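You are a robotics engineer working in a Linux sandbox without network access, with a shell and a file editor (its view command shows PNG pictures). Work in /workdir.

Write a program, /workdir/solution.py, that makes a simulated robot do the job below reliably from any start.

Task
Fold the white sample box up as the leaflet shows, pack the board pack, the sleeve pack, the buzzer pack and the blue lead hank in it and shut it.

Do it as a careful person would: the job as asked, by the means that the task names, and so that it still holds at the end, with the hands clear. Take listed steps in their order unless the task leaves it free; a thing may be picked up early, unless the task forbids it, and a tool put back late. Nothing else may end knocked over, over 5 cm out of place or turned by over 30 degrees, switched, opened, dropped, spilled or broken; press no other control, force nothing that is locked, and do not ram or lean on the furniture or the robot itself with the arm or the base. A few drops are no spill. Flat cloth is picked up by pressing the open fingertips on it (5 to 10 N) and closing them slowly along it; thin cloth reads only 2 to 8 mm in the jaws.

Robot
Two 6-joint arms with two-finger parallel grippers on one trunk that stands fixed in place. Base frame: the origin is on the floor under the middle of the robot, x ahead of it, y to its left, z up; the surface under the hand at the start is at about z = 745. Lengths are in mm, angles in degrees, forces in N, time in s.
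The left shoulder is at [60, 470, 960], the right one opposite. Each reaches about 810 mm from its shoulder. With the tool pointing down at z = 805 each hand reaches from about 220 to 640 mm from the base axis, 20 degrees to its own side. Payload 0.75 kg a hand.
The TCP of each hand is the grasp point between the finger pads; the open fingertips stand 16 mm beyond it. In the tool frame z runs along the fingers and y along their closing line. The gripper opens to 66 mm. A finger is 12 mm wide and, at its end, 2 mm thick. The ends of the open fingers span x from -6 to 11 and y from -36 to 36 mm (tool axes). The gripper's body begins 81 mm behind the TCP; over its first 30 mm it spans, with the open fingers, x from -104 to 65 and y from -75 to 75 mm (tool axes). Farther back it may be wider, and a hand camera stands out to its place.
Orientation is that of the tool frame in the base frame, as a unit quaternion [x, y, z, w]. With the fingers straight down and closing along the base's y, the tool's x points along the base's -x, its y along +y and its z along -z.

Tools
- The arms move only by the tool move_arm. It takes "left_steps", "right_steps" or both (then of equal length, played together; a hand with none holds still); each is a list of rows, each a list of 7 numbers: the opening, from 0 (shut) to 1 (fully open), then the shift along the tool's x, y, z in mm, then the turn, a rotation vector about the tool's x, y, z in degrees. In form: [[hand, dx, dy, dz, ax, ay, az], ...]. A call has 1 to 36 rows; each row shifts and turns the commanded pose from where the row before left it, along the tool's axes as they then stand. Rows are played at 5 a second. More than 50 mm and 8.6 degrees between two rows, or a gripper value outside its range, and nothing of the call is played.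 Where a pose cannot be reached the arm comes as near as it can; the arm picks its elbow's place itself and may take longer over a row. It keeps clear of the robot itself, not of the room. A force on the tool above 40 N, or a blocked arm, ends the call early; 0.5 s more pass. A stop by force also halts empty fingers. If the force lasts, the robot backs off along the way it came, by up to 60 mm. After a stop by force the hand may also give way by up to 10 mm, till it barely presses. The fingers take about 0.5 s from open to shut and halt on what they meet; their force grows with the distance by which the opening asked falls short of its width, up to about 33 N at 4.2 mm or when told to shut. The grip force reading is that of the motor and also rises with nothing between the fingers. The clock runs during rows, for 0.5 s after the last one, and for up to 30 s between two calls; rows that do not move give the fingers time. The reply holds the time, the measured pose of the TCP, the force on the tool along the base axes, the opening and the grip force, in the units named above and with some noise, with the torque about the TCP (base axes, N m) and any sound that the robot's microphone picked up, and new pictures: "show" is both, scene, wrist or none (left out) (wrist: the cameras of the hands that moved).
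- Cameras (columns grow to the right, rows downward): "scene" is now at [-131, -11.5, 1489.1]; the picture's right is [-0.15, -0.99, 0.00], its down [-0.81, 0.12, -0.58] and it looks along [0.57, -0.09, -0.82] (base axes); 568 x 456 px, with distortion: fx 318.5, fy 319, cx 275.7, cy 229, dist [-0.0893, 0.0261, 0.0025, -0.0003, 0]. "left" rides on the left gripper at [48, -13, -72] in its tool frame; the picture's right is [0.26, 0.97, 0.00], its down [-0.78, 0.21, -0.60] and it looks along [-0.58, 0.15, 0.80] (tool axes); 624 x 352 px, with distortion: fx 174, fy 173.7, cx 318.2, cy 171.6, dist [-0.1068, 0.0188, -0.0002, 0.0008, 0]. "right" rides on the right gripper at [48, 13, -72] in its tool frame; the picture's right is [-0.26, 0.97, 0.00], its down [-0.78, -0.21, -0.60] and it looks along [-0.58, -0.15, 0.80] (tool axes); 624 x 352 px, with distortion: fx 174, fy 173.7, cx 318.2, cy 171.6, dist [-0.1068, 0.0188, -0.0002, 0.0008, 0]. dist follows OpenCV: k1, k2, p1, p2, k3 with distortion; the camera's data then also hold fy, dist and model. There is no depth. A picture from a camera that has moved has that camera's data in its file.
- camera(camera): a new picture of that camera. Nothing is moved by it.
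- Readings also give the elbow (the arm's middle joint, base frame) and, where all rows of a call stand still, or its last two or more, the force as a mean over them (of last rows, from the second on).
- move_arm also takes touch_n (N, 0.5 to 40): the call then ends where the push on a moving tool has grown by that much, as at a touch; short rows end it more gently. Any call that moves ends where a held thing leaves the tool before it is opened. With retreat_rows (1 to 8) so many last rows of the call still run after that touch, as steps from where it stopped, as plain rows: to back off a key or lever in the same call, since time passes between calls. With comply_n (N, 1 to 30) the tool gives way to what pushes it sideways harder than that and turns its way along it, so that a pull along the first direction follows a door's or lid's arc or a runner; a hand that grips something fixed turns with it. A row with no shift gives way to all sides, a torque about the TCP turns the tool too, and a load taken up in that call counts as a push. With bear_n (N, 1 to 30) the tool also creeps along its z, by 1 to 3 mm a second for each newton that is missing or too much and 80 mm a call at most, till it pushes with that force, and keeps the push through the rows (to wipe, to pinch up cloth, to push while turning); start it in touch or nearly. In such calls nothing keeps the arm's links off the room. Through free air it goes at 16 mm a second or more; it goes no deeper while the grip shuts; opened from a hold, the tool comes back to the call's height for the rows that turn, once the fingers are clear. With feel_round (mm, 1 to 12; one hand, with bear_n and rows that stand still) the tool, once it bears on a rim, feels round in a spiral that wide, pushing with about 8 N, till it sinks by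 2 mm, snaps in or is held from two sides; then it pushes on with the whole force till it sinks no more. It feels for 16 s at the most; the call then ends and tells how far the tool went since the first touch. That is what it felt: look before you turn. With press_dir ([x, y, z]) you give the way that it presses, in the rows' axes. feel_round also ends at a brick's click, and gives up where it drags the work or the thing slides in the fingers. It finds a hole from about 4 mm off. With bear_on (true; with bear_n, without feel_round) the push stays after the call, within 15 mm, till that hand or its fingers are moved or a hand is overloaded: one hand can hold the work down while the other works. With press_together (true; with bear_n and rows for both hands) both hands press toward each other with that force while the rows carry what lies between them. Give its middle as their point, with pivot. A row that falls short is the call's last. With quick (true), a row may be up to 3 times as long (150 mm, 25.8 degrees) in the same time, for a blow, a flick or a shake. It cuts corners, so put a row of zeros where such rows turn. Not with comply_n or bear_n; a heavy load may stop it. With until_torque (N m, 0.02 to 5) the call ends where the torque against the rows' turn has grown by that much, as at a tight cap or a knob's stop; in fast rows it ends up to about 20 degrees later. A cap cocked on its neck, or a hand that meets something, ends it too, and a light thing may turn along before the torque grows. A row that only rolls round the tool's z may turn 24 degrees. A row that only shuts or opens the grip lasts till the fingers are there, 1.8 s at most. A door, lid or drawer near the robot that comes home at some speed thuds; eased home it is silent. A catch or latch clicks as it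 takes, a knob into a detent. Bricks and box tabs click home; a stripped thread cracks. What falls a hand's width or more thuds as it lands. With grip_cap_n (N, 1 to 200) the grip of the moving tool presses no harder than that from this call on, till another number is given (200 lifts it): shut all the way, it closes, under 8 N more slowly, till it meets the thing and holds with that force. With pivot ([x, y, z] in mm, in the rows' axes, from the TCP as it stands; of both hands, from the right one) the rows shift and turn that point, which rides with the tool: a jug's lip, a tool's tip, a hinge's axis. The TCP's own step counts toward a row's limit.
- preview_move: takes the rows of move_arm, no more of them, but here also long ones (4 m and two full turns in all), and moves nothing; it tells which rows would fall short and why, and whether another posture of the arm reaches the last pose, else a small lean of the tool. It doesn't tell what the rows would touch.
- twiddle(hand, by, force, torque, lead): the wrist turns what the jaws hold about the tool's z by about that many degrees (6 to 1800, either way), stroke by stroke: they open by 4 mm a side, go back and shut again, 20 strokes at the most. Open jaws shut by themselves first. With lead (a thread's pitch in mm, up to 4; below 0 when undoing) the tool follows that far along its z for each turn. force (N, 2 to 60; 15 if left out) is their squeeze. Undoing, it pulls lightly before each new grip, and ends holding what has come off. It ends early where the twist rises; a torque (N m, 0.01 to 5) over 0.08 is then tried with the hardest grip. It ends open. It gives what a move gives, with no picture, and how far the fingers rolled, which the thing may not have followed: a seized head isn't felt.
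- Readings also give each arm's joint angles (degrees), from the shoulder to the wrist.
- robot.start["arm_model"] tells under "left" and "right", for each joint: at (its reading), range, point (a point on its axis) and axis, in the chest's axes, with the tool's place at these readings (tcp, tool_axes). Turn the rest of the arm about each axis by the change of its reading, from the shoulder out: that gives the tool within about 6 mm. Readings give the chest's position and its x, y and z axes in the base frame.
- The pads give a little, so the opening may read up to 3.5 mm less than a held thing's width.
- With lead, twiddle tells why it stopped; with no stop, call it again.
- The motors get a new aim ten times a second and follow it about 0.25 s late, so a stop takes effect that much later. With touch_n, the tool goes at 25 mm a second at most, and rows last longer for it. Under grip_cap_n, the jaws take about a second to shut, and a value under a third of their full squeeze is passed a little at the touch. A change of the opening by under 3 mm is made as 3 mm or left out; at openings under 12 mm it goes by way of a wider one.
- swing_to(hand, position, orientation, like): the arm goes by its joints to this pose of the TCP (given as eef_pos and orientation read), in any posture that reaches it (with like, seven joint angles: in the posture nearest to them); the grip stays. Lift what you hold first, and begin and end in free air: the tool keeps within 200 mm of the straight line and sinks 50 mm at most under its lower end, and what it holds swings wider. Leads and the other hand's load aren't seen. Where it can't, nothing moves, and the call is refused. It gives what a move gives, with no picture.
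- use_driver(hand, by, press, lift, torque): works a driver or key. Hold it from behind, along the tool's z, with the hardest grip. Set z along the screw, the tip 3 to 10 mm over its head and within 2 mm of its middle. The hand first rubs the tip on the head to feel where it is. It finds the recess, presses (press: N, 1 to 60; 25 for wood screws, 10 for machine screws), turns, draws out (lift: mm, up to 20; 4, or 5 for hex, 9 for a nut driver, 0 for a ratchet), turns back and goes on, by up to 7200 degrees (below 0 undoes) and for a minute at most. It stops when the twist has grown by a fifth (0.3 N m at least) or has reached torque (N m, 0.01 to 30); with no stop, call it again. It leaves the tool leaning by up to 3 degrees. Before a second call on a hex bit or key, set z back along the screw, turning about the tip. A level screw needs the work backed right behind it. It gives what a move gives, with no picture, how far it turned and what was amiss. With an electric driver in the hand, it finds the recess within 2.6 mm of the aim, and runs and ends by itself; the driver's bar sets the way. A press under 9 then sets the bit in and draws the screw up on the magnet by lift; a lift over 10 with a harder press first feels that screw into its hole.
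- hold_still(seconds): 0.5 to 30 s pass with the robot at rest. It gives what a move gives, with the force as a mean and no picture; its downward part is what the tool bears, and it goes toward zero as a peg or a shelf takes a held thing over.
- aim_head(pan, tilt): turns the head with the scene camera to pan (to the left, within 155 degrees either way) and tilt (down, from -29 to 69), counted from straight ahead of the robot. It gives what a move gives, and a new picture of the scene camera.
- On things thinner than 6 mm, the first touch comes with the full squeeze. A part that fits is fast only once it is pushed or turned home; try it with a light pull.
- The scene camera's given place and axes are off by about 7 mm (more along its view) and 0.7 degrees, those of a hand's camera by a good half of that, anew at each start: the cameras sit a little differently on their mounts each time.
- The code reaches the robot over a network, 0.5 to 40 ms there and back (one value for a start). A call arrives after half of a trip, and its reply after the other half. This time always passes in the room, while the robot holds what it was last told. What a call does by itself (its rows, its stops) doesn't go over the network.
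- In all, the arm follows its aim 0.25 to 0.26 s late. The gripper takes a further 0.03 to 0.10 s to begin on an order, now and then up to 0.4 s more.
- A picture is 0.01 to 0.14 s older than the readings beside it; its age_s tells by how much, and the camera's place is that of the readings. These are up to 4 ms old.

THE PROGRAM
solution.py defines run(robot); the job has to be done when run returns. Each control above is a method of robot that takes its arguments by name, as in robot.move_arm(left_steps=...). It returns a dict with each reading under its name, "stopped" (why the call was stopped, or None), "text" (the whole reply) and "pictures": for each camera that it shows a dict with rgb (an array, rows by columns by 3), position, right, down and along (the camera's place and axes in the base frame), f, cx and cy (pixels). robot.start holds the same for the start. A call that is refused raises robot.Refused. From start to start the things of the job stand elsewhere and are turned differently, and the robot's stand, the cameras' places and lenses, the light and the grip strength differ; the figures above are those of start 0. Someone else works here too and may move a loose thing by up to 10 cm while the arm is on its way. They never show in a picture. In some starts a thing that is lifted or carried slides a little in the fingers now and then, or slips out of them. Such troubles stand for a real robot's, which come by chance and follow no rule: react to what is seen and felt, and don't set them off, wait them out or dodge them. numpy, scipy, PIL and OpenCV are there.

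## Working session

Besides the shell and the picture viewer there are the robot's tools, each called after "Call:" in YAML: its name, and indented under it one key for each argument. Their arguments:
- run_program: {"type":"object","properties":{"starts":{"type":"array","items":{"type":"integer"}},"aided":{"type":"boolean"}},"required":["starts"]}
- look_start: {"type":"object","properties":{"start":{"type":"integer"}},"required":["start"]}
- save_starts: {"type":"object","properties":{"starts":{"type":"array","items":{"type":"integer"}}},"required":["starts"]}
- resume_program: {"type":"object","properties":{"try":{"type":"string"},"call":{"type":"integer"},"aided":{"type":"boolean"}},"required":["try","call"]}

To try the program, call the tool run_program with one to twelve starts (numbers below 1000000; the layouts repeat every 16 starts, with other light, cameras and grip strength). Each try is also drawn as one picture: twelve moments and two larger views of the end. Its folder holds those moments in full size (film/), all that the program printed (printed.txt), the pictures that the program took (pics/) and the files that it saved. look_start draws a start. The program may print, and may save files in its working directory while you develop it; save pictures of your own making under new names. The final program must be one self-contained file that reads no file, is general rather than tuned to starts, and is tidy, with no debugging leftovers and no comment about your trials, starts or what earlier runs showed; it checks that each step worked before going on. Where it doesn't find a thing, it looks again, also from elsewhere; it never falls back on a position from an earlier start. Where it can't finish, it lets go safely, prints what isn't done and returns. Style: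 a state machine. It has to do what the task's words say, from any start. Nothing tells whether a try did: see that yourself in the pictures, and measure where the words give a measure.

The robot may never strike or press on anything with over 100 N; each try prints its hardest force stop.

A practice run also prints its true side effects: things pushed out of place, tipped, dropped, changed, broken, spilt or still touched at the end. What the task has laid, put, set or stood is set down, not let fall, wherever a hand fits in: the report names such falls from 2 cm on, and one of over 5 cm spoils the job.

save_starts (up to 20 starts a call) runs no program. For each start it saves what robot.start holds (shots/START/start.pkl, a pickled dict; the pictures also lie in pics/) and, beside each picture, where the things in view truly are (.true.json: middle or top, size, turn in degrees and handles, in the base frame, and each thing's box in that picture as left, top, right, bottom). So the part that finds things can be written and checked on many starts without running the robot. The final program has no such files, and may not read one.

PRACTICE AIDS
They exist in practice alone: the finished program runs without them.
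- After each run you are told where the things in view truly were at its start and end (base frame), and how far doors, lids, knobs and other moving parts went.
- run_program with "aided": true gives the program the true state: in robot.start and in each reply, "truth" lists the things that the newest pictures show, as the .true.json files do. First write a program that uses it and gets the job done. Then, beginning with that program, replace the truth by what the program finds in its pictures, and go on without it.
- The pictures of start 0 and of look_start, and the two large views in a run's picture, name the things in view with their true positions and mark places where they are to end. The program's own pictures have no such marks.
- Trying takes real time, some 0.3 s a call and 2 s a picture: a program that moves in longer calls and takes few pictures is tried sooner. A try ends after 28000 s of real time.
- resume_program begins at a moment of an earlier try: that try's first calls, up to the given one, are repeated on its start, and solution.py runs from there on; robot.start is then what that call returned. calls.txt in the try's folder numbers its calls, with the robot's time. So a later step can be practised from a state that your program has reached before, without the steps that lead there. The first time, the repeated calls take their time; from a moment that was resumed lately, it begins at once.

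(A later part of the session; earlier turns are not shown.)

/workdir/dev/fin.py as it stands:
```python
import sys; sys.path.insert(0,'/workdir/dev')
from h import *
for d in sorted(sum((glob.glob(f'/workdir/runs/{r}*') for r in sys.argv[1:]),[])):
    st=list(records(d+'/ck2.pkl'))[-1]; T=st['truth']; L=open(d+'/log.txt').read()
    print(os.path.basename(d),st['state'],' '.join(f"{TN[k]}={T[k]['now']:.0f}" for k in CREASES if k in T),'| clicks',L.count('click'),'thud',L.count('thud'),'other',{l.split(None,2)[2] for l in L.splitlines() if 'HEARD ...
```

```bash
cd /workdir && grep "on_table\|in_box\|TROUBLE\|==" runs/090*/log.txt | cut -c1-110; python3 dev/fin.py 090
```

```text
    board  on_table 0.68 at [ 364.5 -323. ] 0 err [3.5 7. ] 0 tilt 0 z 755.0
    board  in_box 0.72 at [410.6  15.6] 0 err [3.6 6.6] 2 tilt 0 z 758.0
    sleeve on_table 0.07 NONE [ 301.5 -250. ] 90 err [5.5 3. ] -2 tilt 0 z 754.0
    buzzer on_table 0.22 at [ 465. -311.] 0 err [10.  4.] 1 tilt 0 z 754.0
    blue l on_table 0.48 at [ 402.5 -236. ] 172 err [5.5 4. ] -7 tilt 0 z 755.0
    sleeve on_table 0.69 at [ 305. -251.] 98 err [9. 2.] 6 tilt 0 z 754.0
    sleeve on_table 0.36 at [ 301.5 -248.5] 94 err [5.5 4.5] 2 tilt 0 z 754.0
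    sleeve in_box 0.62 at [340.3  12.5] 0 err [5.3 3.5] 2 tilt 0 z 757.0
    buzzer on_table 0.72 at [ 460.  -308.5] 0 err [5.  6.5] 1 tilt 0 z 754.0
    buzzer in_box 0.61 at [412.9 -40.7] 0 err [3.9 6.3] 2 tilt 0 z 757.0
    blue l on_table 0.52 at [ 402. -235.] 0 err [5. 5.] 1 tilt 0 z 755.0
    blue l in_box 0.40 at [342.7 -42.7] 0 err [3.7 4.3] 1 tilt 0 z 758.0
== shut: call 340 t=802
== inspect: call 359 t=865
== finished: call 363 t=882
090_start203 finished fw=89 top=88 in=92 bw=88 lid=95 flap=85 rs=90 rbe=90 rfe=90 rw=93 ls=90 lbe=90 lfe=90 lw=91 | clicks 0 thud 0 other set()
```

Call:
run_program:
  starts: [30000,41201,52402,63604,74805,86006,97208,108410,119612,130813,142014,153215]
  aided: true

```text
start 30000: the program ran to its end; ended at 874 s after 351 calls; force stops 0; side effects: none; picture: runs/091_start30000/film.png
truly, at the start (base frame, mm): white sample box middle [323.0, 157.0, 746.0], turned -15.0 degrees; board pack middle [537.0, -38.0, 755.0], turned 11.0 degrees; white sample box inside top [324.0, 158.0, 748.0], turned -15.0 degrees; sleeve pack middle [432.0, -53.0, 754.0], turned 56.0 degrees; buzzer pack middle [495.0, -153.0, 754.0], turned -14.0 degrees; blue lead hank middle [323.0, -251.0, 755.0], turned 108.0 degrees; white sample box inner wall middle [280.0, 1.0, 746.0], turned to -0.0 degrees (shut 90.0, open 0.0); white sample box right front ear middle [403.0, 26.0, 746.0], turned to -0.0 degrees (shut 90.0, open 0.0); white sample box front wall middle [295.0, 56.0, 746.0], turned to -0.0 degrees (shut 90.0, open 0.0); white sample box wall top middle [288.0, 28.0, 746.0], turned to -0.0 degrees (shut 90.0, open 0.0); white sample box left front ear middle [187.0, 85.0, 746.0], turned to -0.0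 degrees (shut 90.0, open 0.0); white sample box left side middle [215.0, 187.0, 746.0], turned to -0.0 degrees (shut 90.0, open 0.0); white sample box right side middle [431.0, 127.0, 746.0], turned to 0.0 degrees (shut 90.0, open 0.0); white sample box back wall middle [351.0, 258.0, 746.0], turned to -0.0 degrees (shut 90.0, open 0.0); white sample box left back ear middle [243.0, 287.0, 746.0], turned to 0.0 degrees (shut 90.0, open 0.0); white sample box right back ear middle [459.0, 228.0, 746.0], turned to 0.0 degrees (shut 90.0, open 0.0)
truly, at the end (base frame, mm): white sample box middle [374.0, -22.0, 746.0], turned -1.0 degrees; board pack middle [406.0, 9.0, 758.0], turned 0.0 degrees; white sample box inside top [374.0, -20.0, 748.0], turned -1.0 degrees; sleeve pack middle [337.0, 5.0, 757.0], turned 0.0 degrees; blue lead hank middle [339.0, -46.0, 758.0], turned 179.0 degrees; white sample box wall top middle [373.0, -98.0, 798.0], turned to 89.4 degrees (shut 90.0, open 0.0); white sample box left front ear middle [315.0, -97.0, 772.0], turned to 89.6 degrees (shut 90.0, open 0.0); white sample box front wall middle [373.0, -101.0, 772.0], turned to 89.4 degrees (shut 90.0, open 0.0); white sample box inner wall middle [373.0, -94.0, 772.0], turned to 89.8 degrees (shut 90.0, open 0.0); white sample box left back ear middle [317.0, 55.0, 772.0], turned to 89.5 degrees (shut 90.0, open 0.0); white sample box back wall middle [375.0, 58.0, 772.0], turned to 88.1 degrees (shut 90.0, open 0.0); leaflet middle [676.0, 252.0, 878.0], turned -100.0 degrees
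truly, parts that move: white sample box inner wall turns from 90 (shut) to 0 (open) degrees: -0 at the start, -0 to 110.3 on the way, 89.8 at the end; white sample box right front ear turns from 90 (shut) to 0 (open) degrees: -0 at the start, -37.2 to 147.6 on the way, 89.6 at the end; white sample box front wall turns from 90 (shut) to 0 (open) degrees: -0 at the start, -2.8 to 90.5 on the way, 89.4 at the end; white sample box wall top turns from 90 (shut) to 0 (open) degrees: -0 at the start, -0.2 to 89.8 on the way, 89.4 at the end; white sample box left front ear turns from 90 (shut) to 0 (open) degrees: -0 at the start, -56.2 to 140.7 on the way, 89.6 at the end; white sample box left side turns from 90 (shut) to 0 (open) degrees: -0 at the start, -0 to 153.9 on the way, 89.6 at the end; white sample box right side turns from 90 (shut) to 0 (open) degrees: 0 at the start, 0 to 148.8 on the way, 89.6 at the end; white sample box back wall turns from 90 (shut) to 0 (open) degrees: -0 at the start, -1.2 to 90.5 on the way, 88.1 at the end
ended at finished t 874 calls 351 real 514

start 41201: the program ran to its end; ended at 926 s after 382 calls; force stops 0; side effects: none; picture: runs/091_start41201/film.png
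truly, at the start (base frame, mm): white sample box middle [377.0, 215.0, 746.0], turned 32.0 degrees; board pack middle [427.0, -55.0, 755.0], turned -7.0 degrees; white sample box inside top [376.0, 216.0, 748.0], turned 32.0 degrees; sleeve pack middle [313.0, -139.0, 754.0], turned -118.0 degrees; buzzer pack middle [570.0, 3.0, 754.0], turned 9.0 degrees; blue lead hank middle [410.0, -147.0, 755.0], turned 127.0 degrees; white sample box left front ear middle [337.0, 67.0, 746.0], turned to -0.0 degrees (shut 90.0, open 0.0); white sample box inner wall middle [463.0, 77.0, 746.0], turned to -0.0 degrees (shut 90.0, open 0.0); white sample box wall top middle [448.0, 101.0, 746.0], turned to -0.0 degrees (shut 90.0, open 0.0); white sample box back wall middle [322.0, 304.0, 746.0], turned to -0.0 degrees (shut 90.0, open 0.0); white sample box front wall middle [432.0, 126.0, 746.0], turned to -0.0 degrees (shut 90.0, open 0.0); white sample box left side middle [282.0, 156.0, 746.0], turned to 0.0 degrees (shut 90.0, open 0.0); white sample box left back ear middle [227.0, 245.0, 746.0], turned to 0.0 degrees (shut 90.0, open 0.0); white sample box right side middle [473.0, 274.0, 746.0], turned to -0.0 degrees (shut 90.0, open 0.0); white sample box right back ear middle [418.0, 362.0, 746.0], turned to 0.0 degrees (shut 90.0, open 0.0); white sample box lid middle [270.0, 389.0, 746.0], turned to -0.0 degrees (shut 90.0, open 0.0)
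truly, at the end (base frame, mm): white sample box middle [376.0, -23.0, 746.0], turned -1.0 degrees; board pack middle [407.0, 6.0, 758.0], turned -2.0 degrees; white sample box inside top [376.0, -21.0, 748.0], turned -1.0 degrees; white sample box wall top middle [375.0, -99.0, 797.0], turned to 90.9 degrees (shut 90.0, open 0.0); white sample box left front ear middle [318.0, -98.0, 772.0], turned to 89.6 degrees (shut 90.0, open 0.0); white sample box front wall middle [375.0, -102.0, 772.0], turned to 89.4 degrees (shut 90.0, open 0.0); white sample box inner wall middle [375.0, -95.0, 772.0], turned to 88.3 degrees (shut 90.0, open 0.0); white sample box left back ear middle [319.0, 54.0, 772.0], turned to 89.5 degrees (shut 90.0, open 0.0); white sample box back wall middle [377.0, 57.0, 772.0], turned to 87.7 degrees (shut 90.0, open 0.0)
truly, parts that move: white sample box left front ear turns from 90 (shut) to 0 (open) degrees: -0 at the start, -56.2 to 140 on the way, 89.6 at the end; white sample box inner wall turns from 90 (shut) to 0 (open) degrees: -0 at the start, -3.9 to 109.5 on the way, 88.3 at the end; white sample box wall top turns from 90 (shut) to 0 (open) degrees: -0 at the start, -0.2 to 97.1 on the way, 90.9 at the end; white sample box back wall turns from 90 (shut) to 0 (open) degrees: -0 at the start, -1.4 to 90.5 on the way, 87.7 at the end; white sample box front wall turns from 90 (shut) to 0 (open) degrees: -0 at the start, -3.3 to 90.5 on the way, 89.4 at the end; white sample box left side turns from 90 (shut) to 0 (open) degrees: 0 at the start, 0 to 153.9 on the way, 89.7 at the end; white sample box left back ear turns from 90 (shut) to 0 (open) degrees: 0 at the start, -56.2 to 144.4 on the way, 89.5 at the end; white sample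 box right side turns from 90 (shut) to 0 (open) degrees: -0 at the start, -0 to 149.4 on the way, 89.7 at the end
TROUBLE in roll call 211: the inner wall does not stay down [1510, 1523]
ended at finished t 926 calls 382 real 550

start 52402: the program ran to its end; ended at 964 s after 419 calls; force stops 0; side effects: none; picture: runs/091_start52402/film.png
truly, at the start (base frame, mm): white sample box middle [463.0, 227.0, 746.0], turned 8.0 degrees; board pack middle [607.0, -44.0, 755.0], turned -72.0 degrees; white sample box inside top [463.0, 229.0, 748.0], turned 8.0 degrees; sleeve pack middle [318.0, -6.0, 754.0], turned -167.0 degrees; buzzer pack middle [394.0, -221.0, 754.0], turned 146.0 degrees; blue lead hank middle [426.0, -139.0, 755.0], turned -144.0 degrees; white sample box left side middle [352.0, 212.0, 746.0], turned to 0.0 degrees (shut 90.0, open 0.0); white sample box left front ear middle [366.0, 108.0, 746.0], turned to -0.0 degrees (shut 90.0, open 0.0); white sample box left back ear middle [338.0, 315.0, 746.0], turned to 0.0 degrees (shut 90.0, open 0.0); white sample box front wall middle [477.0, 123.0, 746.0], turned to -0.0 degrees (shut 90.0, open 0.0); white sample box wall top middle [481.0, 95.0, 746.0], turned to -0.0 degrees (shut 90.0, open 0.0); white sample box inner wall middle [485.0, 67.0, 746.0], turned to -0.0 degrees (shut 90.0, open 0.0); white sample box back wall middle [448.0, 331.0, 746.0], turned to -0.0 degrees (shut 90.0, open 0.0); white sample box left lid wing middle [334.0, 419.0, 746.0], turned to 0.0 degrees (shut 90.0, open 0.0); white sample box right side middle [574.0, 243.0, 746.0], turned to 0.0 degrees (shut 90.0, open 0.0); white sample box right front ear middle [588.0, 139.0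, 746.0], turned to -0.0 degrees (shut 90.0, open 0.0)
truly, at the end (base frame, mm): white sample box middle [375.0, -25.0, 746.0], turned 0.0 degrees; white sample box inside top [375.0, -24.0, 748.0], turned 0.0 degrees; white sample box wall top middle [375.0, -102.0, 797.0], turned to 92.0 degrees (shut 90.0, open 0.0); white sample box front wall middle [375.0, -105.0, 772.0], turned to 89.5 degrees (shut 90.0, open 0.0); white sample box inner wall middle [375.0, -98.0, 772.0], turned to 87.2 degrees (shut 90.0, open 0.0); white sample box lid flap middle [375.0, -93.0, 770.0], turned to 84.9 degrees (shut 90.0, open 0.0); white sample box left back ear middle [318.0, 51.0, 772.0], turned to 89.5 degrees (shut 90.0, open 0.0); white sample box back wall middle [376.0, 55.0, 772.0], turned to 87.7 degrees (shut 90.0, open 0.0)
truly, parts that move: white sample box left side turns from 90 (shut) to 0 (open) degrees: 0 at the start, 0 to 154.2 on the way, 89.9 at the end; white sample box left front ear turns from 90 (shut) to 0 (open) degrees: -0 at the start, -57.1 to 141.2 on the way, 89.6 at the end; white sample box left back ear turns from 90 (shut) to 0 (open) degrees: 0 at the start, -57.1 to 144.5 on the way, 89.5 at the end; white sample box front wall turns from 90 (shut) to 0 (open) degrees: -0 at the start, -3.6 to 90.1 on the way, 89.5 at the end; white sample box wall top turns from 90 (shut) to 0 (open) degrees: -0 at the start, -0.2 to 92.2 on the way, 92 at the end; white sample box inner wall turns from 90 (shut) to 0 (open) degrees: -0 at the start, -0 to 111.9 on the way, 87.2 at the end; white sample box back wall turns from 90 (shut) to 0 (open) degrees: -0 at the start, -0.8 to 90.5 on the way, 87.7 at the end; white sample box left lid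 wing turns from 90 (shut) to 0 (open) degrees: 0 at the start, 0 to 159 on the way, 92 at the end
TROUBLE in fill call 288: the box keeps moving [1719, 1688]
TROUBLE in fill call 321: the box keeps moving [1719, 1688]
ended at finished t 964 calls 419 real 577

start 63604: the program ran to its end; ended at 872 s after 360 calls; force stops 1, the hardest at 40 N; side effects: none; picture: runs/091_start63604/film.png
truly, at the start (base frame, mm): white sample box middle [375.0, 219.0, 746.0], turned 20.0 degrees; board pack middle [312.0, -40.0, 755.0], turned 61.0 degrees; white sample box inside top [375.0, 220.0, 748.0], turned 20.0 degrees; sleeve pack middle [549.0, -122.0, 754.0], turned 86.0 degrees; buzzer pack middle [477.0, -52.0, 754.0], turned -164.0 degrees; blue lead hank middle [338.0, -173.0, 755.0], turned -64.0 degrees; white sample box left side middle [270.0, 180.0, 746.0], turned to 0.0 degrees (shut 90.0, open 0.0); white sample box left front ear middle [307.0, 81.0, 746.0], turned to -0.0 degrees (shut 90.0, open 0.0); white sample box front wall middle [412.0, 121.0, 746.0], turned to -0.0 degrees (shut 90.0, open 0.0); white sample box wall top middle [422.0, 93.0, 746.0], turned to -0.0 degrees (shut 90.0, open 0.0); white sample box inner wall middle [432.0, 67.0, 746.0], turned to -0.0 degrees (shut 90.0, open 0.0); white sample box left back ear middle [234.0, 277.0, 746.0], turned to 0.0 degrees (shut 90.0, open 0.0); white sample box back wall middle [339.0, 317.0, 746.0], turned to -0.0 degrees (shut 90.0, open 0.0); white sample box right side middle [480.0, 258.0, 746.0], turned to -0.0 degrees (shut 90.0, open 0.0); white sample box right front ear middle [517.0, 159.0, 746.0], turned to -0.0 degrees (shut 90.0, open 0.0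); white sample box right back ear middle [444.0, 356.0, 746.0], turned to 0.0 degrees (shut 90.0, open 0.0)
truly, at the end (base frame, mm): white sample box middle [369.0, -25.0, 746.0], turned 0.0 degrees; board pack middle [400.0, 7.0, 758.0], turned -2.0 degrees; white sample box inside top [369.0, -23.0, 748.0], turned 0.0 degrees; white sample box wall top middle [368.0, -101.0, 798.0], turned to 88.8 degrees (shut 90.0, open 0.0); white sample box left front ear middle [311.0, -100.0, 772.0], turned to 89.6 degrees (shut 90.0, open 0.0); white sample box front wall middle [368.0, -104.0, 772.0], turned to 89.4 degrees (shut 90.0, open 0.0); white sample box inner wall middle [368.0, -97.0, 773.0], turned to 90.4 degrees (shut 90.0, open 0.0); white sample box left back ear middle [311.0, 52.0, 772.0], turned to 89.5 degrees (shut 90.0, open 0.0); white sample box back wall middle [369.0, 55.0, 772.0], turned to 87.6 degrees (shut 90.0, open 0.0)
truly, parts that move: white sample box left side turns from 90 (shut) to 0 (open) degrees: 0 at the start, 0 to 153.9 on the way, 89.8 at the end; white sample box left front ear turns from 90 (shut) to 0 (open) degrees: -0 at the start, -55.8 to 143.2 on the way, 89.6 at the end; white sample box front wall turns from 90 (shut) to 0 (open) degrees: -0 at the start, -1.4 to 90.6 on the way, 89.4 at the end; white sample box wall top turns from 90 (shut) to 0 (open) degrees: -0 at the start, -0.2 to 97.2 on the way, 88.8 at the end; white sample box inner wall turns from 90 (shut) to 0 (open) degrees: -0 at the start, -0 to 109.7 on the way, 90.4 at the end; white sample box left back ear turns from 90 (shut) to 0 (open) degrees: 0 at the start, -55.8 to 143.5 on the way, 89.5 at the end; white sample box back wall turns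 from 90 (shut) to 0 (open) degrees: -0 at the start, -0.9 to 90.5 on the way, 87.6 at the end; white sample box right side turns from 90 (shut) to 0 (open) degrees: -0 at the start, -0 to 152.6 on the way, 90.2 at the end
TROUBLE in roll call 189: a move ended early: stopped in row 3 (right hand): the force on the tool passed its limit at 40 N (the readings are from after the stop); the commanded pose is now the measured one [1508, 828, 822]
ended at finished t 872 calls 360 real 526

start 74805: the program ran to its end; ended at 822 s after 325 calls; force stops 0; side effects: none; picture: runs/091_start74805/film.png
truly, at the start (base frame, mm): white sample box middle [328.0, 86.0, 746.0], turned 12.0 degrees; board pack middle [330.0, -187.0, 755.0], turned 115.0 degrees; white sample box inside top [327.0, 88.0, 748.0], turned 12.0 degrees; sleeve pack middle [494.0, -329.0, 754.0], turned 46.0 degrees; buzzer pack middle [497.0, -119.0, 754.0], turned -140.0 degrees; blue lead hank middle [318.0, -301.0, 755.0], turned -18.0 degrees; white sample box front wall middle [350.0, -16.0, 746.0], turned to -0.0 degrees (shut 90.0, open 0.0); white sample box wall top middle [356.0, -44.0, 746.0], turned to -0.0 degrees (shut 90.0, open 0.0); white sample box inner wall middle [362.0, -72.0, 746.0], turned to -0.0 degrees (shut 90.0, open 0.0); white sample box right front ear middle [459.0, 7.0, 746.0], turned to -0.0 degrees (shut 90.0, open 0.0); white sample box right side middle [438.0, 110.0, 746.0], turned to -0.0 degrees (shut 90.0, open 0.0); white sample box left front ear middle [240.0, -40.0, 746.0], turned to -0.0 degrees (shut 90.0, open 0.0); white sample box left side middle [218.0, 63.0, 746.0], turned to 0.0 degrees (shut 90.0, open 0.0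); white sample box back wall middle [306.0, 189.0, 746.0], turned to -0.0 degrees (shut 90.0, open 0.0); white sample box right back ear middle [416.0, 212.0, 746.0], turned to 0.0 degrees (shut 90.0, open 0.0); white sample box left back ear middle [197.0, 165.0, 746.0], turned to 0.0 degrees (shut 90.0, open 0.0)
truly, at the end (base frame, mm): white sample box middle [374.0, -18.0, 746.0], turned -1.0 degrees; board pack middle [407.0, 11.0, 758.0], turned 179.0 degrees; white sample box inside top [374.0, -16.0, 748.0], turned -1.0 degrees; sleeve pack middle [338.0, 14.0, 757.0], turned -1.0 degrees; buzzer pack middle [415.0, -43.0, 757.0], turned -180.0 degrees; blue lead hank middle [343.0, -41.0, 758.0], turned -1.0 degrees; white sample box wall top middle [373.0, -94.0, 798.0], turned to 90.4 degrees (shut 90.0, open 0.0); white sample box left front ear middle [315.0, -93.0, 772.0], turned to 89.6 degrees (shut 90.0, open 0.0); white sample box front wall middle [373.0, -97.0, 772.0], turned to 89.4 degrees (shut 90.0, open 0.0); white sample box inner wall middle [373.0, -90.0, 772.0], turned to 88.8 degrees (shut 90.0, open 0.0); white sample box right front ear middle [430.0, -94.0, 772.0], turned to 89.6 degrees (shut 90.0, open 0.0); white sample box left back ear middle [317.0, 59.0, 772.0], turned to 89.5 degrees (shut 90.0, open 0.0); white sample box back wall middle [375.0, 63.0, 772.0], turned to 87.7 degrees (shut 90.0, open 0.0)
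truly, parts that move: white sample box front wall turns from 90 (shut) to 0 (open) degrees: -0 at the start, -1.7 to 90 on the way, 89.4 at the end; white sample box wall top turns from 90 (shut) to 0 (open) degrees: -0 at the start, -0.2 to 90.7 on the way, 90.4 at the end; white sample box inner wall turns from 90 (shut) to 0 (open) degrees: -0 at the start, -0 to 111.5 on the way, 88.8 at the end; white sample box right front ear turns from 90 (shut) to 0 (open) degrees: -0 at the start, -41.8 to 148.4 on the way, 89.6 at the end; white sample box right side turns from 90 (shut) to 0 (open) degrees: -0 at the start, -0 to 150 on the way, 89.8 at the end; white sample box left front ear turns from 90 (shut) to 0 (open) degrees: -0 at the start, -55.3 to 142.9 on the way, 89.6 at the end; white sample box left side turns from 90 (shut) to 0 (open) degrees: 0 at the start, 0 to 153.7 on the way, 89.5 at the end; white sample box back wall turns from 90 (shut) to 0 (open) degrees: -0 at the start, -0.5 to 90.5 on the way, 87.7 at the end
ended at finished t 822 calls 325 real 505

start 86006: the program ran to its end; ended at 907 s after 368 calls; force stops 0; side effects: none; picture: runs/091_start86006/film.png
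truly, at the start (base frame, mm): white sample box middle [463.0, 254.0, 746.0], turned 30.0 degrees; board pack middle [422.0, -187.0, 755.0], turned -51.0 degrees; white sample box inside top [462.0, 255.0, 748.0], turned 30.0 degrees; sleeve pack middle [350.0, -21.0, 754.0], turned 14.0 degrees; buzzer pack middle [475.0, -27.0, 754.0], turned -137.0 degrees; blue lead hank middle [601.0, -42.0, 755.0], turned -11.0 degrees; white sample box left side middle [366.0, 197.0, 746.0], turned to 0.0 degrees (shut 90.0, open 0.0); white sample box left front ear middle [419.0, 107.0, 746.0], turned to -0.0 degrees (shut 90.0, open 0.0); white sample box left back ear middle [314.0, 287.0, 746.0], turned to 0.0 degrees (shut 90.0, open 0.0); white sample box front wall middle [516.0, 163.0, 746.0], turned to -0.0 degrees (shut 90.0, open 0.0); white sample box wall top middle [530.0, 139.0, 746.0], turned to -0.0 degrees (shut 90.0, open 0.0); white sample box back wall middle [410.0, 344.0, 746.0], turned to -0.0 degrees (shut 90.0, open 0.0); white sample box inner wall middle [545.0, 114.0, 746.0], turned to -0.0 degrees (shut 90.0, open 0.0); white sample box left lid wing middle [270.0, 382.0, 746.0], turned to 0.0 degrees (shut 90.0, open 0.0); white sample box right side middle [560.0, 311.0, 746.0], turned to -0.0 degrees (shut 90.0, open 0.0); white sample box lid middle [360.0, 430.0, 746.0], turned to -0.0 degrees (shut 90.0, open 0.0)
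truly, at the end (base frame, mm): white sample box middle [377.0, -23.0, 746.0], turned 0.0 degrees; board pack middle [412.0, 10.0, 758.0], turned 2.0 degrees; white sample box inside top [377.0, -21.0, 748.0], turned 0.0 degrees; sleeve pack middle [344.0, 7.0, 757.0], turned 0.0 degrees; buzzer pack middle [417.0, -47.0, 757.0], turned -178.0 degrees; blue lead hank middle [349.0, -48.0, 758.0], turned 2.0 degrees; white sample box wall top middle [378.0, -99.0, 797.0], turned to 94.5 degrees (shut 90.0, open 0.0); white sample box left front ear middle [320.0, -99.0, 772.0], turned to 89.6 degrees (shut 90.0, open 0.0); white sample box front wall middle [378.0, -102.0, 772.0], turned to 89.5 degrees (shut 90.0, open 0.0); white sample box inner wall middle [378.0, -95.0, 772.0], turned to 84.6 degrees (shut 90.0, open 0.0); white sample box left back ear middle [319.0, 53.0, 772.0], turned to 89.5 degrees (shut 90.0, open 0.0); white sample box back wall middle [377.0, 57.0, 772.0], turned to 87.7 degrees (shut 90.0, open 0.0)
truly, parts that move: white sample box left side turns from 90 (shut) to 0 (open) degrees: 0 at the start, 0 to 154.8 on the way, 89.8 at the end; white sample box left front ear turns from 90 (shut) to 0 (open) degrees: -0 at the start, -58.9 to 142.1 on the way, 89.6 at the end; white sample box left back ear turns from 90 (shut) to 0 (open) degrees: 0 at the start, -58.8 to 145.4 on the way, 89.5 at the end; white sample box front wall turns from 90 (shut) to 0 (open) degrees: -0 at the start, -2.5 to 90.3 on the way, 89.5 at the end; white sample box wall top turns from 90 (shut) to 0 (open) degrees: -0 at the start, -0.2 to 94.7 on the way, 94.5 at the end; white sample box back wall turns from 90 (shut) to 0 (open) degrees: -0 at the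 start, -0.8 to 90.5 on the way, 87.7 at the end; white sample box inner wall turns from 90 (shut) to 0 (open) degrees: -0 at the start, -0 to 111.9 on the way, 84.6 at the end; white sample box left lid wing turns from 90 (shut) to 0 (open) degrees: 0 at the start, -0.2 to 157.3 on the way, 92.4 at the end
ended at finished t 906 calls 368 real 553

start 97208: the program ran to its end; ended at 843 s after 336 calls; force stops 0; side effects: none; picture: runs/091_start97208/film.png
truly, at the start (base frame, mm): white sample box middle [457.0, 167.0, 746.0], turned -14.0 degrees; board pack middle [540.0, -96.0, 755.0], turned 174.0 degrees; white sample box inside top [458.0, 168.0, 748.0], turned -14.0 degrees; sleeve pack middle [389.0, -183.0, 754.0], turned -146.0 degrees; buzzer pack middle [385.0, -70.0, 754.0], turned 26.0 degrees; blue lead hank middle [543.0, -192.0, 755.0], turned 62.0 degrees; white sample box left side middle [348.0, 194.0, 746.0], turned to 0.0 degrees (shut 90.0, open 0.0); white sample box left front ear middle [323.0, 93.0, 746.0], turned to -0.0 degrees (shut 90.0, open 0.0); white sample box front wall middle [431.0, 65.0, 746.0], turned to -0.0 degrees (shut 90.0, open 0.0); white sample box left back ear middle [375.0, 295.0, 746.0], turned to 0.0 degrees (shut 90.0, open 0.0); white sample box inner wall middle [417.0, 10.0, 746.0], turned to -0.0 degrees (shut 90.0, open 0.0); white sample box wall top middle [424.0, 37.0, 746.0], turned to -0.0 degrees (shut 90.0, open 0.0); white sample box back wall middle [483.0, 268.0, 746.0], turned to -0.0 degrees (shut 90.0, open 0.0); white sample box right side middle [566.0, 139.0, 746.0], turned to 0.0 degrees (shut 90.0, open 0.0); white sample box right front ear middle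 [540.0, 37.0, 746.0], turned to -0.0 degrees (shut 90.0, open 0.0); white sample box right back ear middle [592.0, 240.0, 746.0], turned to 0.0 degrees (shut 90.0, open 0.0)
truly, at the end (base frame, mm): white sample box middle [379.0, -21.0, 746.0], turned -1.0 degrees; board pack middle [412.0, 9.0, 758.0], turned 177.0 degrees; white sample box inside top [379.0, -19.0, 748.0], turned -1.0 degrees; sleeve pack middle [343.0, 9.0, 757.0], turned 179.0 degrees; buzzer pack middle [418.0, -48.0, 757.0], turned 0.0 degrees; white sample box wall top middle [377.0, -97.0, 798.0], turned to 90.2 degrees (shut 90.0, open 0.0); white sample box left front ear middle [320.0, -96.0, 772.0], turned to 89.6 degrees (shut 90.0, open 0.0); white sample box front wall middle [377.0, -100.0, 772.0], turned to 89.4 degrees (shut 90.0, open 0.0); white sample box inner wall middle [377.0, -93.0, 772.0], turned to 89.0 degrees (shut 90.0, open 0.0); white sample box left back ear middle [322.0, 56.0, 772.0], turned to 89.4 degrees (shut 90.0, open 0.0); white sample box back wall middle [380.0, 59.0, 772.0], turned to 87.6 degrees (shut 90.0, open 0.0)
truly, parts that move: white sample box left side turns from 90 (shut) to 0 (open) degrees: 0 at the start, 0 to 153.8 on the way, 89.6 at the end; white sample box left front ear turns from 90 (shut) to 0 (open) degrees: -0 at the start, -55.8 to 142.2 on the way, 89.6 at the end; white sample box front wall turns from 90 (shut) to 0 (open) degrees: -0 at the start, -2.7 to 90 on the way, 89.4 at the end; white sample box left back ear turns from 90 (shut) to 0 (open) degrees: 0 at the start, -55.8 to 144.6 on the way, 89.4 at the end; white sample box inner wall turns from 90 (shut) to 0 (open) degrees: -0 at the start, -0 to 111.2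 on the way, 89 at the end; white sample box wall top turns from 90 (shut) to 0 (open) degrees: -0 at the start, -0.2 to 90.3 on the way, 90.2 at the end; white sample box back wall turns from 90 (shut) to 0 (open) degrees: -0 at the start, -0.7 to 90.5 on the way, 87.6 at the end; white sample box right side turns from 90 (shut) to 0 (open) degrees: 0 at the start, 0 to 152.2 on the way, 90 at the end
ended at finished t 843 calls 336 real 522

start 108410: the program ran to its end; ended at 874 s after 354 calls; force stops 0; side effects: none; picture: runs/091_start108410/film.png
truly, at the start (base frame, mm): white sample box middle [417.0, 162.0, 746.0], turned 22.0 degrees; board pack middle [594.0, -79.0, 755.0], turned -6.0 degrees; white sample box inside top [417.0, 164.0, 748.0], turned 22.0 degrees; sleeve pack middle [418.0, -106.0, 754.0], turned -114.0 degrees; buzzer pack middle [575.0, -7.0, 754.0], turned 1.0 degrees; blue lead hank middle [501.0, -101.0, 755.0], turned -120.0 degrees; white sample box left side middle [313.0, 120.0, 746.0], turned to 0.0 degrees (shut 90.0, open 0.0); white sample box back wall middle [378.0, 259.0, 746.0], turned to -0.0 degrees (shut 90.0, open 0.0); white sample box front wall middle [457.0, 65.0, 746.0], turned to -0.0 degrees (shut 90.0, open 0.0); white sample box left back ear middle [274.0, 217.0, 746.0], turned to 0.0 degrees (shut 90.0, open 0.0); white sample box left front ear middle [353.0, 23.0, 746.0], turned to -0.0 degrees (shut 90.0, open 0.0); white sample box wall top middle [468.0, 38.0, 746.0], turned to -0.0 degrees (shut 90.0, open 0.0); white sample box right side middle [521.0, 204.0, 746.0], turned to -0.0 degrees (shut 90.0, open 0.0); white sample box inner wall middle [478.0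, 12.0, 746.0], turned to -0.0 degrees (shut 90.0, open 0.0); white sample box right back ear middle [482.0, 301.0, 746.0], turned to 0.0 degrees (shut 90.0, open 0.0); white sample box right front ear middle [561.0, 107.0, 746.0], turned to -0.0 degrees (shut 90.0, open 0.0)
truly, at the end (base frame, mm): white sample box middle [373.0, -17.0, 746.0], turned -1.0 degrees; board pack middle [407.0, 15.0, 758.0], turned 0.0 degrees; white sample box inside top [373.0, -16.0, 748.0], turned -1.0 degrees; buzzer pack middle [412.0, -42.0, 757.0], turned -1.0 degrees; blue lead hank middle [340.0, -44.0, 758.0], turned -179.0 degrees; white sample box wall top middle [372.0, -93.0, 798.0], turned to 89.2 degrees (shut 90.0, open 0.0); white sample box left front ear middle [315.0, -93.0, 772.0], turned to 89.6 degrees (shut 90.0, open 0.0); white sample box front wall middle [372.0, -97.0, 772.0], turned to 89.4 degrees (shut 90.0, open 0.0); white sample box inner wall middle [373.0, -89.0, 772.0], turned to 90.0 degrees (shut 90.0, open 0.0); white sample box lid flap middle [373.0, -85.0, 771.0], turned to 86.4 degrees (shut 90.0, open 0.0); white sample box left back ear middle [316.0, 59.0, 772.0], turned to 89.5 degrees (shut 90.0, open 0.0); white sample box back wall middle [374.0, 62.0, 772.0], turned to 88.5 degrees (shut 90.0, open 0.0)
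truly, parts that move: white sample box left side turns from 90 (shut) to 0 (open) degrees: 0 at the start, 0 to 153.3 on the way, 89.5 at the end; white sample box back wall turns from 90 (shut) to 0 (open) degrees: -0 at the start, -0.7 to 90.5 on the way, 88.5 at the end; white sample box front wall turns from 90 (shut) to 0 (open) degrees: -0 at the start, -2.5 to 90.4 on the way, 89.4 at the end; white sample box left back ear turns from 90 (shut) to 0 (open) degrees: 0 at the start, -48.4 to 143.7 on the way, 89.5 at the end; white sample box left front ear turns from 90 (shut) to 0 (open) degrees: -0 at the start, -48 to 144.7 on the way, 89.6 at the end; white sample box wall top turns from 90 (shut) to 0 (open) degrees: -0 at the start, -0.2 to 89.6 on the way, 89.2 at the end; white sample box right side turns from 90 (shut) to 0 (open) degrees: -0 at the start, -0 to 152.4 on the way, 89.8 at the end; white sample box inner wall turns from 90 (shut) to 0 (open) degrees: -0 at the start, -0.1 to 110.6 on the way, 90 at the end
ended at finished t 874 calls 354 real 521

start 119612: the program ran to its end; ended at 881 s after 355 calls; force stops 0; side effects: none; picture: runs/091_start119612/film.png
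truly, at the start (base frame, mm): white sample box middle [400.0, 238.0, 746.0], turned -30.0 degrees; board pack middle [374.0, -273.0, 755.0], turned -55.0 degrees; white sample box inside top [401.0, 239.0, 748.0], turned -30.0 degrees; sleeve pack middle [303.0, -136.0, 754.0], turned 107.0 degrees; buzzer pack middle [630.0, -167.0, 754.0], turned 74.0 degrees; blue lead hank middle [383.0, -21.0, 755.0], turned 103.0 degrees; white sample box right side middle [497.0, 181.0, 746.0], turned to 0.0 degrees (shut 90.0, open 0.0); white sample box front wall middle [347.0, 147.0, 746.0], turned to -0.0 degrees (shut 90.0, open 0.0); white sample box back wall middle [453.0, 328.0, 746.0], turned to -0.0 degrees (shut 90.0, open 0.0); white sample box left side middle [303.0, 294.0, 746.0], turned to -0.0 degrees (shut 90.0, open 0.0); white sample box wall top middle [332.0, 122.0, 746.0], turned to -0.0 degrees (shut 90.0, open 0.0); white sample box right front ear middle [444.0, 90.0, 746.0], turned to -0.0 degrees (shut 90.0, open 0.0); white sample box right back ear middle [550.0, 271.0, 746.0], turned to 0.0 degrees (shut 90.0, open 0.0); white sample box inner wall middle [318.0, 98.0, 746.0], turned to -0.0 degrees (shut 90.0, open 0.0); white sample box left front ear middle [250.0, 204.0, 746.0], turned to -0.0 degrees (shut 90.0, open 0.0); white sample box left back ear middle [356.0, 384.0, 746.0], turned to 0.0 degrees (shut 90.0, open 0.0)
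truly, at the end (base frame, mm): white sample box middle [379.0, -24.0, 746.0], turned 0.0 degrees; board pack middle [415.0, 8.0, 758.0], turned 0.0 degrees; white sample box inside top [379.0, -22.0, 748.0], turned 0.0 degrees; sleeve pack middle [346.0, 6.0, 757.0], turned 178.0 degrees; buzzer pack middle [418.0, -46.0, 757.0], turned -1.0 degrees; blue lead hank middle [348.0, -50.0, 758.0], turned 180.0 degrees; white sample box wall top middle [379.0, -100.0, 797.0], turned to 91.5 degrees (shut 90.0, open 0.0); white sample box left front ear middle [322.0, -100.0, 772.0], turned to 89.6 degrees (shut 90.0, open 0.0); white sample box front wall middle [379.0, -103.0, 772.0], turned to 89.4 degrees (shut 90.0, open 0.0); white sample box inner wall middle [379.0, -96.0, 772.0], turned to 87.7 degrees (shut 90.0, open 0.0); white sample box lid flap middle [379.0, -92.0, 774.0], turned to 86.3 degrees (shut 90.0, open 0.0); white sample box left back ear middle [321.0, 52.0, 772.0], turned to 89.4 degrees (shut 90.0, open 0.0); white sample box back wall middle [379.0, 56.0, 772.0], turned to 87.6 degrees (shut 90.0, open 0.0)
truly, parts that move: white sample box right side turns from 90 (shut) to 0 (open) degrees: 0 at the start, 0 to 149.1 on the way, 89.6 at the end; white sample box front wall turns from 90 (shut) to 0 (open) degrees: -0 at the start, -1.1 to 90.4 on the way, 89.4 at the end; white sample box back wall turns from 90 (shut) to 0 (open) degrees: -0 at the start, -0.8 to 90.5 on the way, 87.6 at the end; white sample box left side turns from 90 (shut) to 0 (open) degrees: -0 at the start, -0 to 153.9 on the way, 89.7 at the end; white sample box wall top turns from 90 (shut) to 0 (open) degrees: -0 at the start, -0.2 to 91.9 on the way, 91.5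 at the end; white sample box right front ear turns from 90 (shut) to 0 (open) degrees: -0 at the start, -38.2 to 147.2 on the way, 89.6 at the end; white sample box right back ear turns from 90 (shut) to 0 (open) degrees: 0 at the start, -38.2 to 147.3 on the way, 89.4 at the end; white sample box inner wall turns from 90 (shut) to 0 (open) degrees: -0 at the start, -0.1 to 109.6 on the way, 87.7 at the end
ended at finished t 881 calls 355 real 538

start 130813: the program ran to its end; ended at 885 s after 363 calls; force stops 0; side effects: none; picture: runs/091_start130813/film.png
truly, at the start (base frame, mm): white sample box middle [486.0, 340.0, 746.0], turned 13.0 degrees; board pack middle [460.0, -228.0, 755.0], turned 62.0 degrees; white sample box inside top [486.0, 341.0, 748.0], turned 13.0 degrees; sleeve pack middle [437.0, 85.0, 754.0], turned 168.0 degrees; buzzer pack middle [609.0, -79.0, 754.0], turned 88.0 degrees; blue lead hank middle [470.0, -88.0, 755.0], turned -127.0 degrees; white sample box left front ear middle [401.0, 212.0, 746.0], turned to -0.0 degrees (shut 90.0, open 0.0); white sample box left side middle [377.0, 314.0, 746.0], turned to 0.0 degrees (shut 90.0, open 0.0); white sample box front wall middle [510.0, 238.0, 746.0], turned to -0.0 degrees (shut 90.0, open 0.0); white sample box wall top middle [517.0, 210.0, 746.0], turned to -0.0 degrees (shut 90.0, open 0.0); white sample box left back ear middle [353.0, 416.0, 746.0], turned to 0.0 degrees (shut 90.0, open 0.0); white sample box inner wall middle [523.0, 182.0, 746.0], turned to -0.0 degrees (shut 90.0, open 0.0); white sample box back wall middle [462.0, 442.0, 746.0], turned to -0.0 degrees (shut 90.0, open 0.0); white sample box right front ear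 middle [619.0, 263.0, 746.0], turned to -0.0 degrees (shut 90.0, open 0.0); white sample box right side middle [595.0, 366.0, 746.0], turned to -0.0 degrees (shut 90.0, open 0.0); white sample box left lid wing middle [339.0, 518.0, 746.0], turned to 0.0 degrees (shut 90.0, open 0.0)
truly, at the end (base frame, mm): white sample box middle [409.0, -32.0, 746.0], turned -1.0 degrees; board pack middle [440.0, 0.0, 758.0], turned -1.0 degrees; white sample box inside top [409.0, -31.0, 748.0], turned -1.0 degrees; sleeve pack middle [373.0, -1.0, 757.0], turned 179.0 degrees; buzzer pack middle [449.0, -61.0, 757.0], turned -2.0 degrees; white sample box wall top middle [407.0, -108.0, 798.0], turned to 90.3 degrees (shut 90.0, open 0.0); white sample box left front ear middle [350.0, -107.0, 772.0], turned to 89.6 degrees (shut 90.0, open 0.0); white sample box front wall middle [407.0, -112.0, 772.0], turned to 89.4 degrees (shut 90.0, open 0.0); white sample box inner wall middle [407.0, -104.0, 772.0], turned to 88.9 degrees (shut 90.0, open 0.0); white sample box left back ear middle [353.0, 45.0, 772.0], turned to 89.5 degrees (shut 90.0, open 0.0); white sample box back wall middle [411.0, 48.0, 772.0], turned to 87.6 degrees (shut 90.0, open 0.0)
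truly, parts that move: white sample box left front ear turns from 90 (shut) to 0 (open) degrees: -0 at the start, -55.6 to 141.1 on the way, 89.6 at the end; white sample box left side turns from 90 (shut) to 0 (open) degrees: 0 at the start, 0 to 153.9 on the way, 89.7 at the end; white sample box front wall turns from 90 (shut) to 0 (open) degrees: -0 at the start, -1.7 to 90.4 on the way, 89.4 at the end; white sample box wall top turns from 90 (shut) to 0 (open) degrees: -0 at the start, -0.2 to 90.8 on the way, 90.3 at the end; white sample box left back ear turns from 90 (shut) to 0 (open) degrees: 0 at the start, -55.6 to 142.7 on the way, 89.5 at the end; white sample box inner wall turns from 90 (shut) to 0 (open) degrees: -0 at the start, -0 to 117.8 on the way, 88.9 at the end; white sample box back wall turns from 90 (shut) to 0 (open) degrees: -0 at the start, -0.9 to 90.5 on the way, 87.6 at the end; white sample box right front ear turns from 90 (shut) to 0 (open) degrees: -0 at the start, -48.3 to 147.1 on the way, 89.6 at the end
ended at finished t 885 calls 363 real 545

start 142014: the program ran to its end; ended at 851 s after 342 calls; force stops 0; side effects: none; picture: runs/091_start142014/film.png
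truly, at the start (base frame, mm): white sample box middle [407.0, 213.0, 746.0], turned 19.0 degrees; board pack middle [346.0, -65.0, 755.0], turned 40.0 degrees; white sample box inside top [407.0, 214.0, 748.0], turned 19.0 degrees; sleeve pack middle [315.0, -219.0, 754.0], turned 60.0 degrees; buzzer pack middle [470.0, -30.0, 754.0], turned -132.0 degrees; blue lead hank middle [409.0, -229.0, 755.0], turned -105.0 degrees; white sample box left front ear middle [336.0, 77.0, 746.0], turned to -0.0 degrees (shut 90.0, open 0.0); white sample box left side middle [301.0, 176.0, 746.0], turned to -0.0 degrees (shut 90.0, open 0.0); white sample box front wall middle [441.0, 114.0, 746.0], turned to -0.0 degrees (shut 90.0, open 0.0); white sample box wall top middle [451.0, 86.0, 746.0], turned to -0.0 degrees (shut 90.0, open 0.0); white sample box inner wall middle [460.0, 59.0, 746.0], turned to -0.0 degrees (shut 90.0, open 0.0); white sample box left back ear middle [268.0, 275.0, 746.0], turned to 0.0 degrees (shut 90.0, open 0.0); white sample box back wall middle [374.0, 312.0, 746.0], turned to -0.0 degrees (shut 90.0, open 0.0); white sample box right front ear middle [547.0, 150.0, 746.0], turned to -0.0 degrees (shut 90.0, open 0.0); white sample box right side middle [514.0, 249.0, 746.0], turned to -0.0 degrees (shut 90.0, open 0.0); white sample box right back ear middle [480.0, 348.0, 746.0], turned to 0.0 degrees (shut 90.0, open 0.0)
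truly, at the end (base frame, mm): white sample box middle [375.0, -19.0, 746.0], turned 0.0 degrees; board pack middle [406.0, 13.0, 758.0], turned 0.0 degrees; white sample box inside top [375.0, -17.0, 748.0], turned 0.0 degrees; sleeve pack middle [337.0, 13.0, 757.0], turned 0.0 degrees; buzzer pack middle [412.0, -42.0, 757.0], turned 179.0 degrees; blue lead hank middle [340.0, -45.0, 758.0], turned 179.0 degrees; white sample box wall top middle [374.0, -95.0, 798.0], turned to 89.5 degrees (shut 90.0, open 0.0); white sample box left front ear middle [317.0, -94.0, 772.0], turned to 89.6 degrees (shut 90.0, open 0.0); white sample box front wall middle [374.0, -98.0, 772.0], turned to 89.4 degrees (shut 90.0, open 0.0); white sample box inner wall middle [374.0, -91.0, 772.0], turned to 89.7 degrees (shut 90.0, open 0.0); white sample box lid flap middle [374.0, -86.0, 773.0], turned to 86.0 degrees (shut 90.0, open 0.0); white sample box right front ear middle [431.0, -95.0, 772.0], turned to 89.6 degrees (shut 90.0, open 0.0); white sample box left back ear middle [317.0, 58.0, 772.0], turned to 89.5 degrees (shut 90.0, open 0.0); leaflet middle [665.0, 285.0, 878.0], turned -83.0 degrees; white sample box back wall middle [375.0, 61.0, 772.0], turned to 87.6 degrees (shut 90.0, open 0.0); white sample box right back ear middle [433.0, 57.0, 772.0], turned to 89.5 degrees (shut 90.0, open 0.0)
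truly, parts that move: white sample box left front ear turns from 90 (shut) to 0 (open) degrees: -0 at the start, -54.5 to 141.9 on the way, 89.6 at the end; white sample box left side turns from 90 (shut) to 0 (open) degrees: -0 at the start, -0 to 153.4 on the way, 89.8 at the end; white sample box front wall turns from 90 (shut) to 0 (open) degrees: -0 at the start, -1.1 to 90.5 on the way, 89.4 at the end; white sample box wall top turns from 90 (shut) to 0 (open) degrees: -0 at the start, -0.2 to 89.9 on the way, 89.5 at the end; white sample box inner wall turns from 90 (shut) to 0 (open) degrees: -0 at the start, -0 to 111.5 on the way, 89.7 at the end; white sample box left back ear turns from 90 (shut) to 0 (open) degrees: 0 at the start, -54.5 to 143.1 on the way, 89.5 at the end; white sample box back wall turns from 90 (shut) to 0 (open) degrees: -0 at the start, -0.7 to 90.5 on the way, 87.6 at the end; white sample box right front ear turns from 90 (shut) to 0 (open) degrees: -0 at the start, -45.7 to 146.7 on the way, 89.6 at the end
ended at finished t 851 calls 342 real 529

start 153215: the program ran to its end; ended at 874 s after 349 calls; force stops 0; side effects: none; picture: runs/091_start153215/film.png
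truly, at the start (base frame, mm): white sample box middle [452.0, 113.0, 746.0], turned 4.0 degrees; board pack middle [316.0, -329.0, 755.0], turned 122.0 degrees; white sample box inside top [452.0, 114.0, 748.0], turned 4.0 degrees; sleeve pack middle [332.0, -136.0, 754.0], turned 131.0 degrees; buzzer pack middle [436.0, -151.0, 754.0], turned -129.0 degrees; blue lead hank middle [548.0, -141.0, 755.0], turned 2.0 degrees; white sample box left side middle [340.0, 106.0, 746.0], turned to 0.0 degrees (shut 90.0, open 0.0); white sample box left front ear middle [347.0, 1.0, 746.0], turned to -0.0 degrees (shut 90.0, open 0.0); white sample box front wall middle [459.0, 8.0, 746.0], turned to -0.0 degrees (shut 90.0, open 0.0); white sample box wall top middle [461.0, -21.0, 746.0], turned to -0.0 degrees (shut 90.0, open 0.0); white sample box left back ear middle [334.0, 210.0, 746.0], turned to 0.0 degrees (shut 90.0, open 0.0); white sample box inner wall middle [463.0, -49.0, 746.0], turned to -0.0 degrees (shut 90.0, open 0.0); white sample box back wall middle [446.0, 217.0, 746.0], turned to -0.0 degrees (shut 90.0, open 0.0); white sample box right side middle [564.0, 120.0, 746.0], turned to 0.0 degrees (shut 90.0, open 0.0); white sample box right front ear middle [571.0, 15.0, 746.0], turned to -0.0 degrees (shut 90.0, open 0.0); white sample box left lid wing middle [338.0, 313.0, 746.0], turned to 0.0 degrees (shut 90.0, open 0.0)
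truly, at the end (base frame, mm): white sample box middle [379.0, -21.0, 746.0], turned 0.0 degrees; board pack middle [412.0, 11.0, 758.0], turned -180.0 degrees; white sample box inside top [379.0, -19.0, 748.0], turned 0.0 degrees; sleeve pack middle [343.0, 11.0, 757.0], turned -179.0 degrees; buzzer pack middle [417.0, -46.0, 757.0], turned -180.0 degrees; blue lead hank middle [347.0, -46.0, 758.0], turned 0.0 degrees; white sample box wall top middle [379.0, -97.0, 797.0], turned to 91.3 degrees (shut 90.0, open 0.0); white sample box left front ear middle [321.0, -97.0, 772.0], turned to 89.6 degrees (shut 90.0, open 0.0); white sample box front wall middle [379.0, -101.0, 772.0], turned to 89.4 degrees (shut 90.0, open 0.0); white sample box inner wall middle [379.0, -93.0, 772.0], turned to 87.9 degrees (shut 90.0, open 0.0); white sample box left back ear middle [321.0, 55.0, 772.0], turned to 89.5 degrees (shut 90.0, open 0.0); white sample box back wall middle [379.0, 58.0, 772.0], turned to 89.0 degrees (shut 90.0, open 0.0)
truly, parts that move: white sample box left side turns from 90 (shut) to 0 (open) degrees: 0 at the start, 0 to 153.5 on the way, 89.5 at the end; white sample box left front ear turns from 90 (shut) to 0 (open) degrees: -0 at the start, -54.8 to 141.8 on the way, 89.6 at the end; white sample box front wall turns from 90 (shut) to 0 (open) degrees: -0 at the start, -2.2 to 90.3 on the way, 89.4 at the end; white sample box wall top turns from 90 (shut) to 0 (open) degrees: -0 at the start, -0.2 to 91.6 on the way, 91.3 at the end; white sample box left back ear turns from 90 (shut) to 0 (open) degrees: 0 at the start, -54.8 to 143.9 on the way, 89.5 at the end; white sample box inner wall turns from 90 (shut) to 0 (open) degrees: -0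 at the start, -0.1 to 111.2 on the way, 87.9 at the end; white sample box back wall turns from 90 (shut) to 0 (open) degrees: -0 at the start, -0.6 to 90.5 on the way, 89 at the end; white sample box right side turns from 90 (shut) to 0 (open) degrees: 0 at the start, 0 to 152.5 on the way, 90.1 at the end
ended at finished t 874 calls 349 real 515
```

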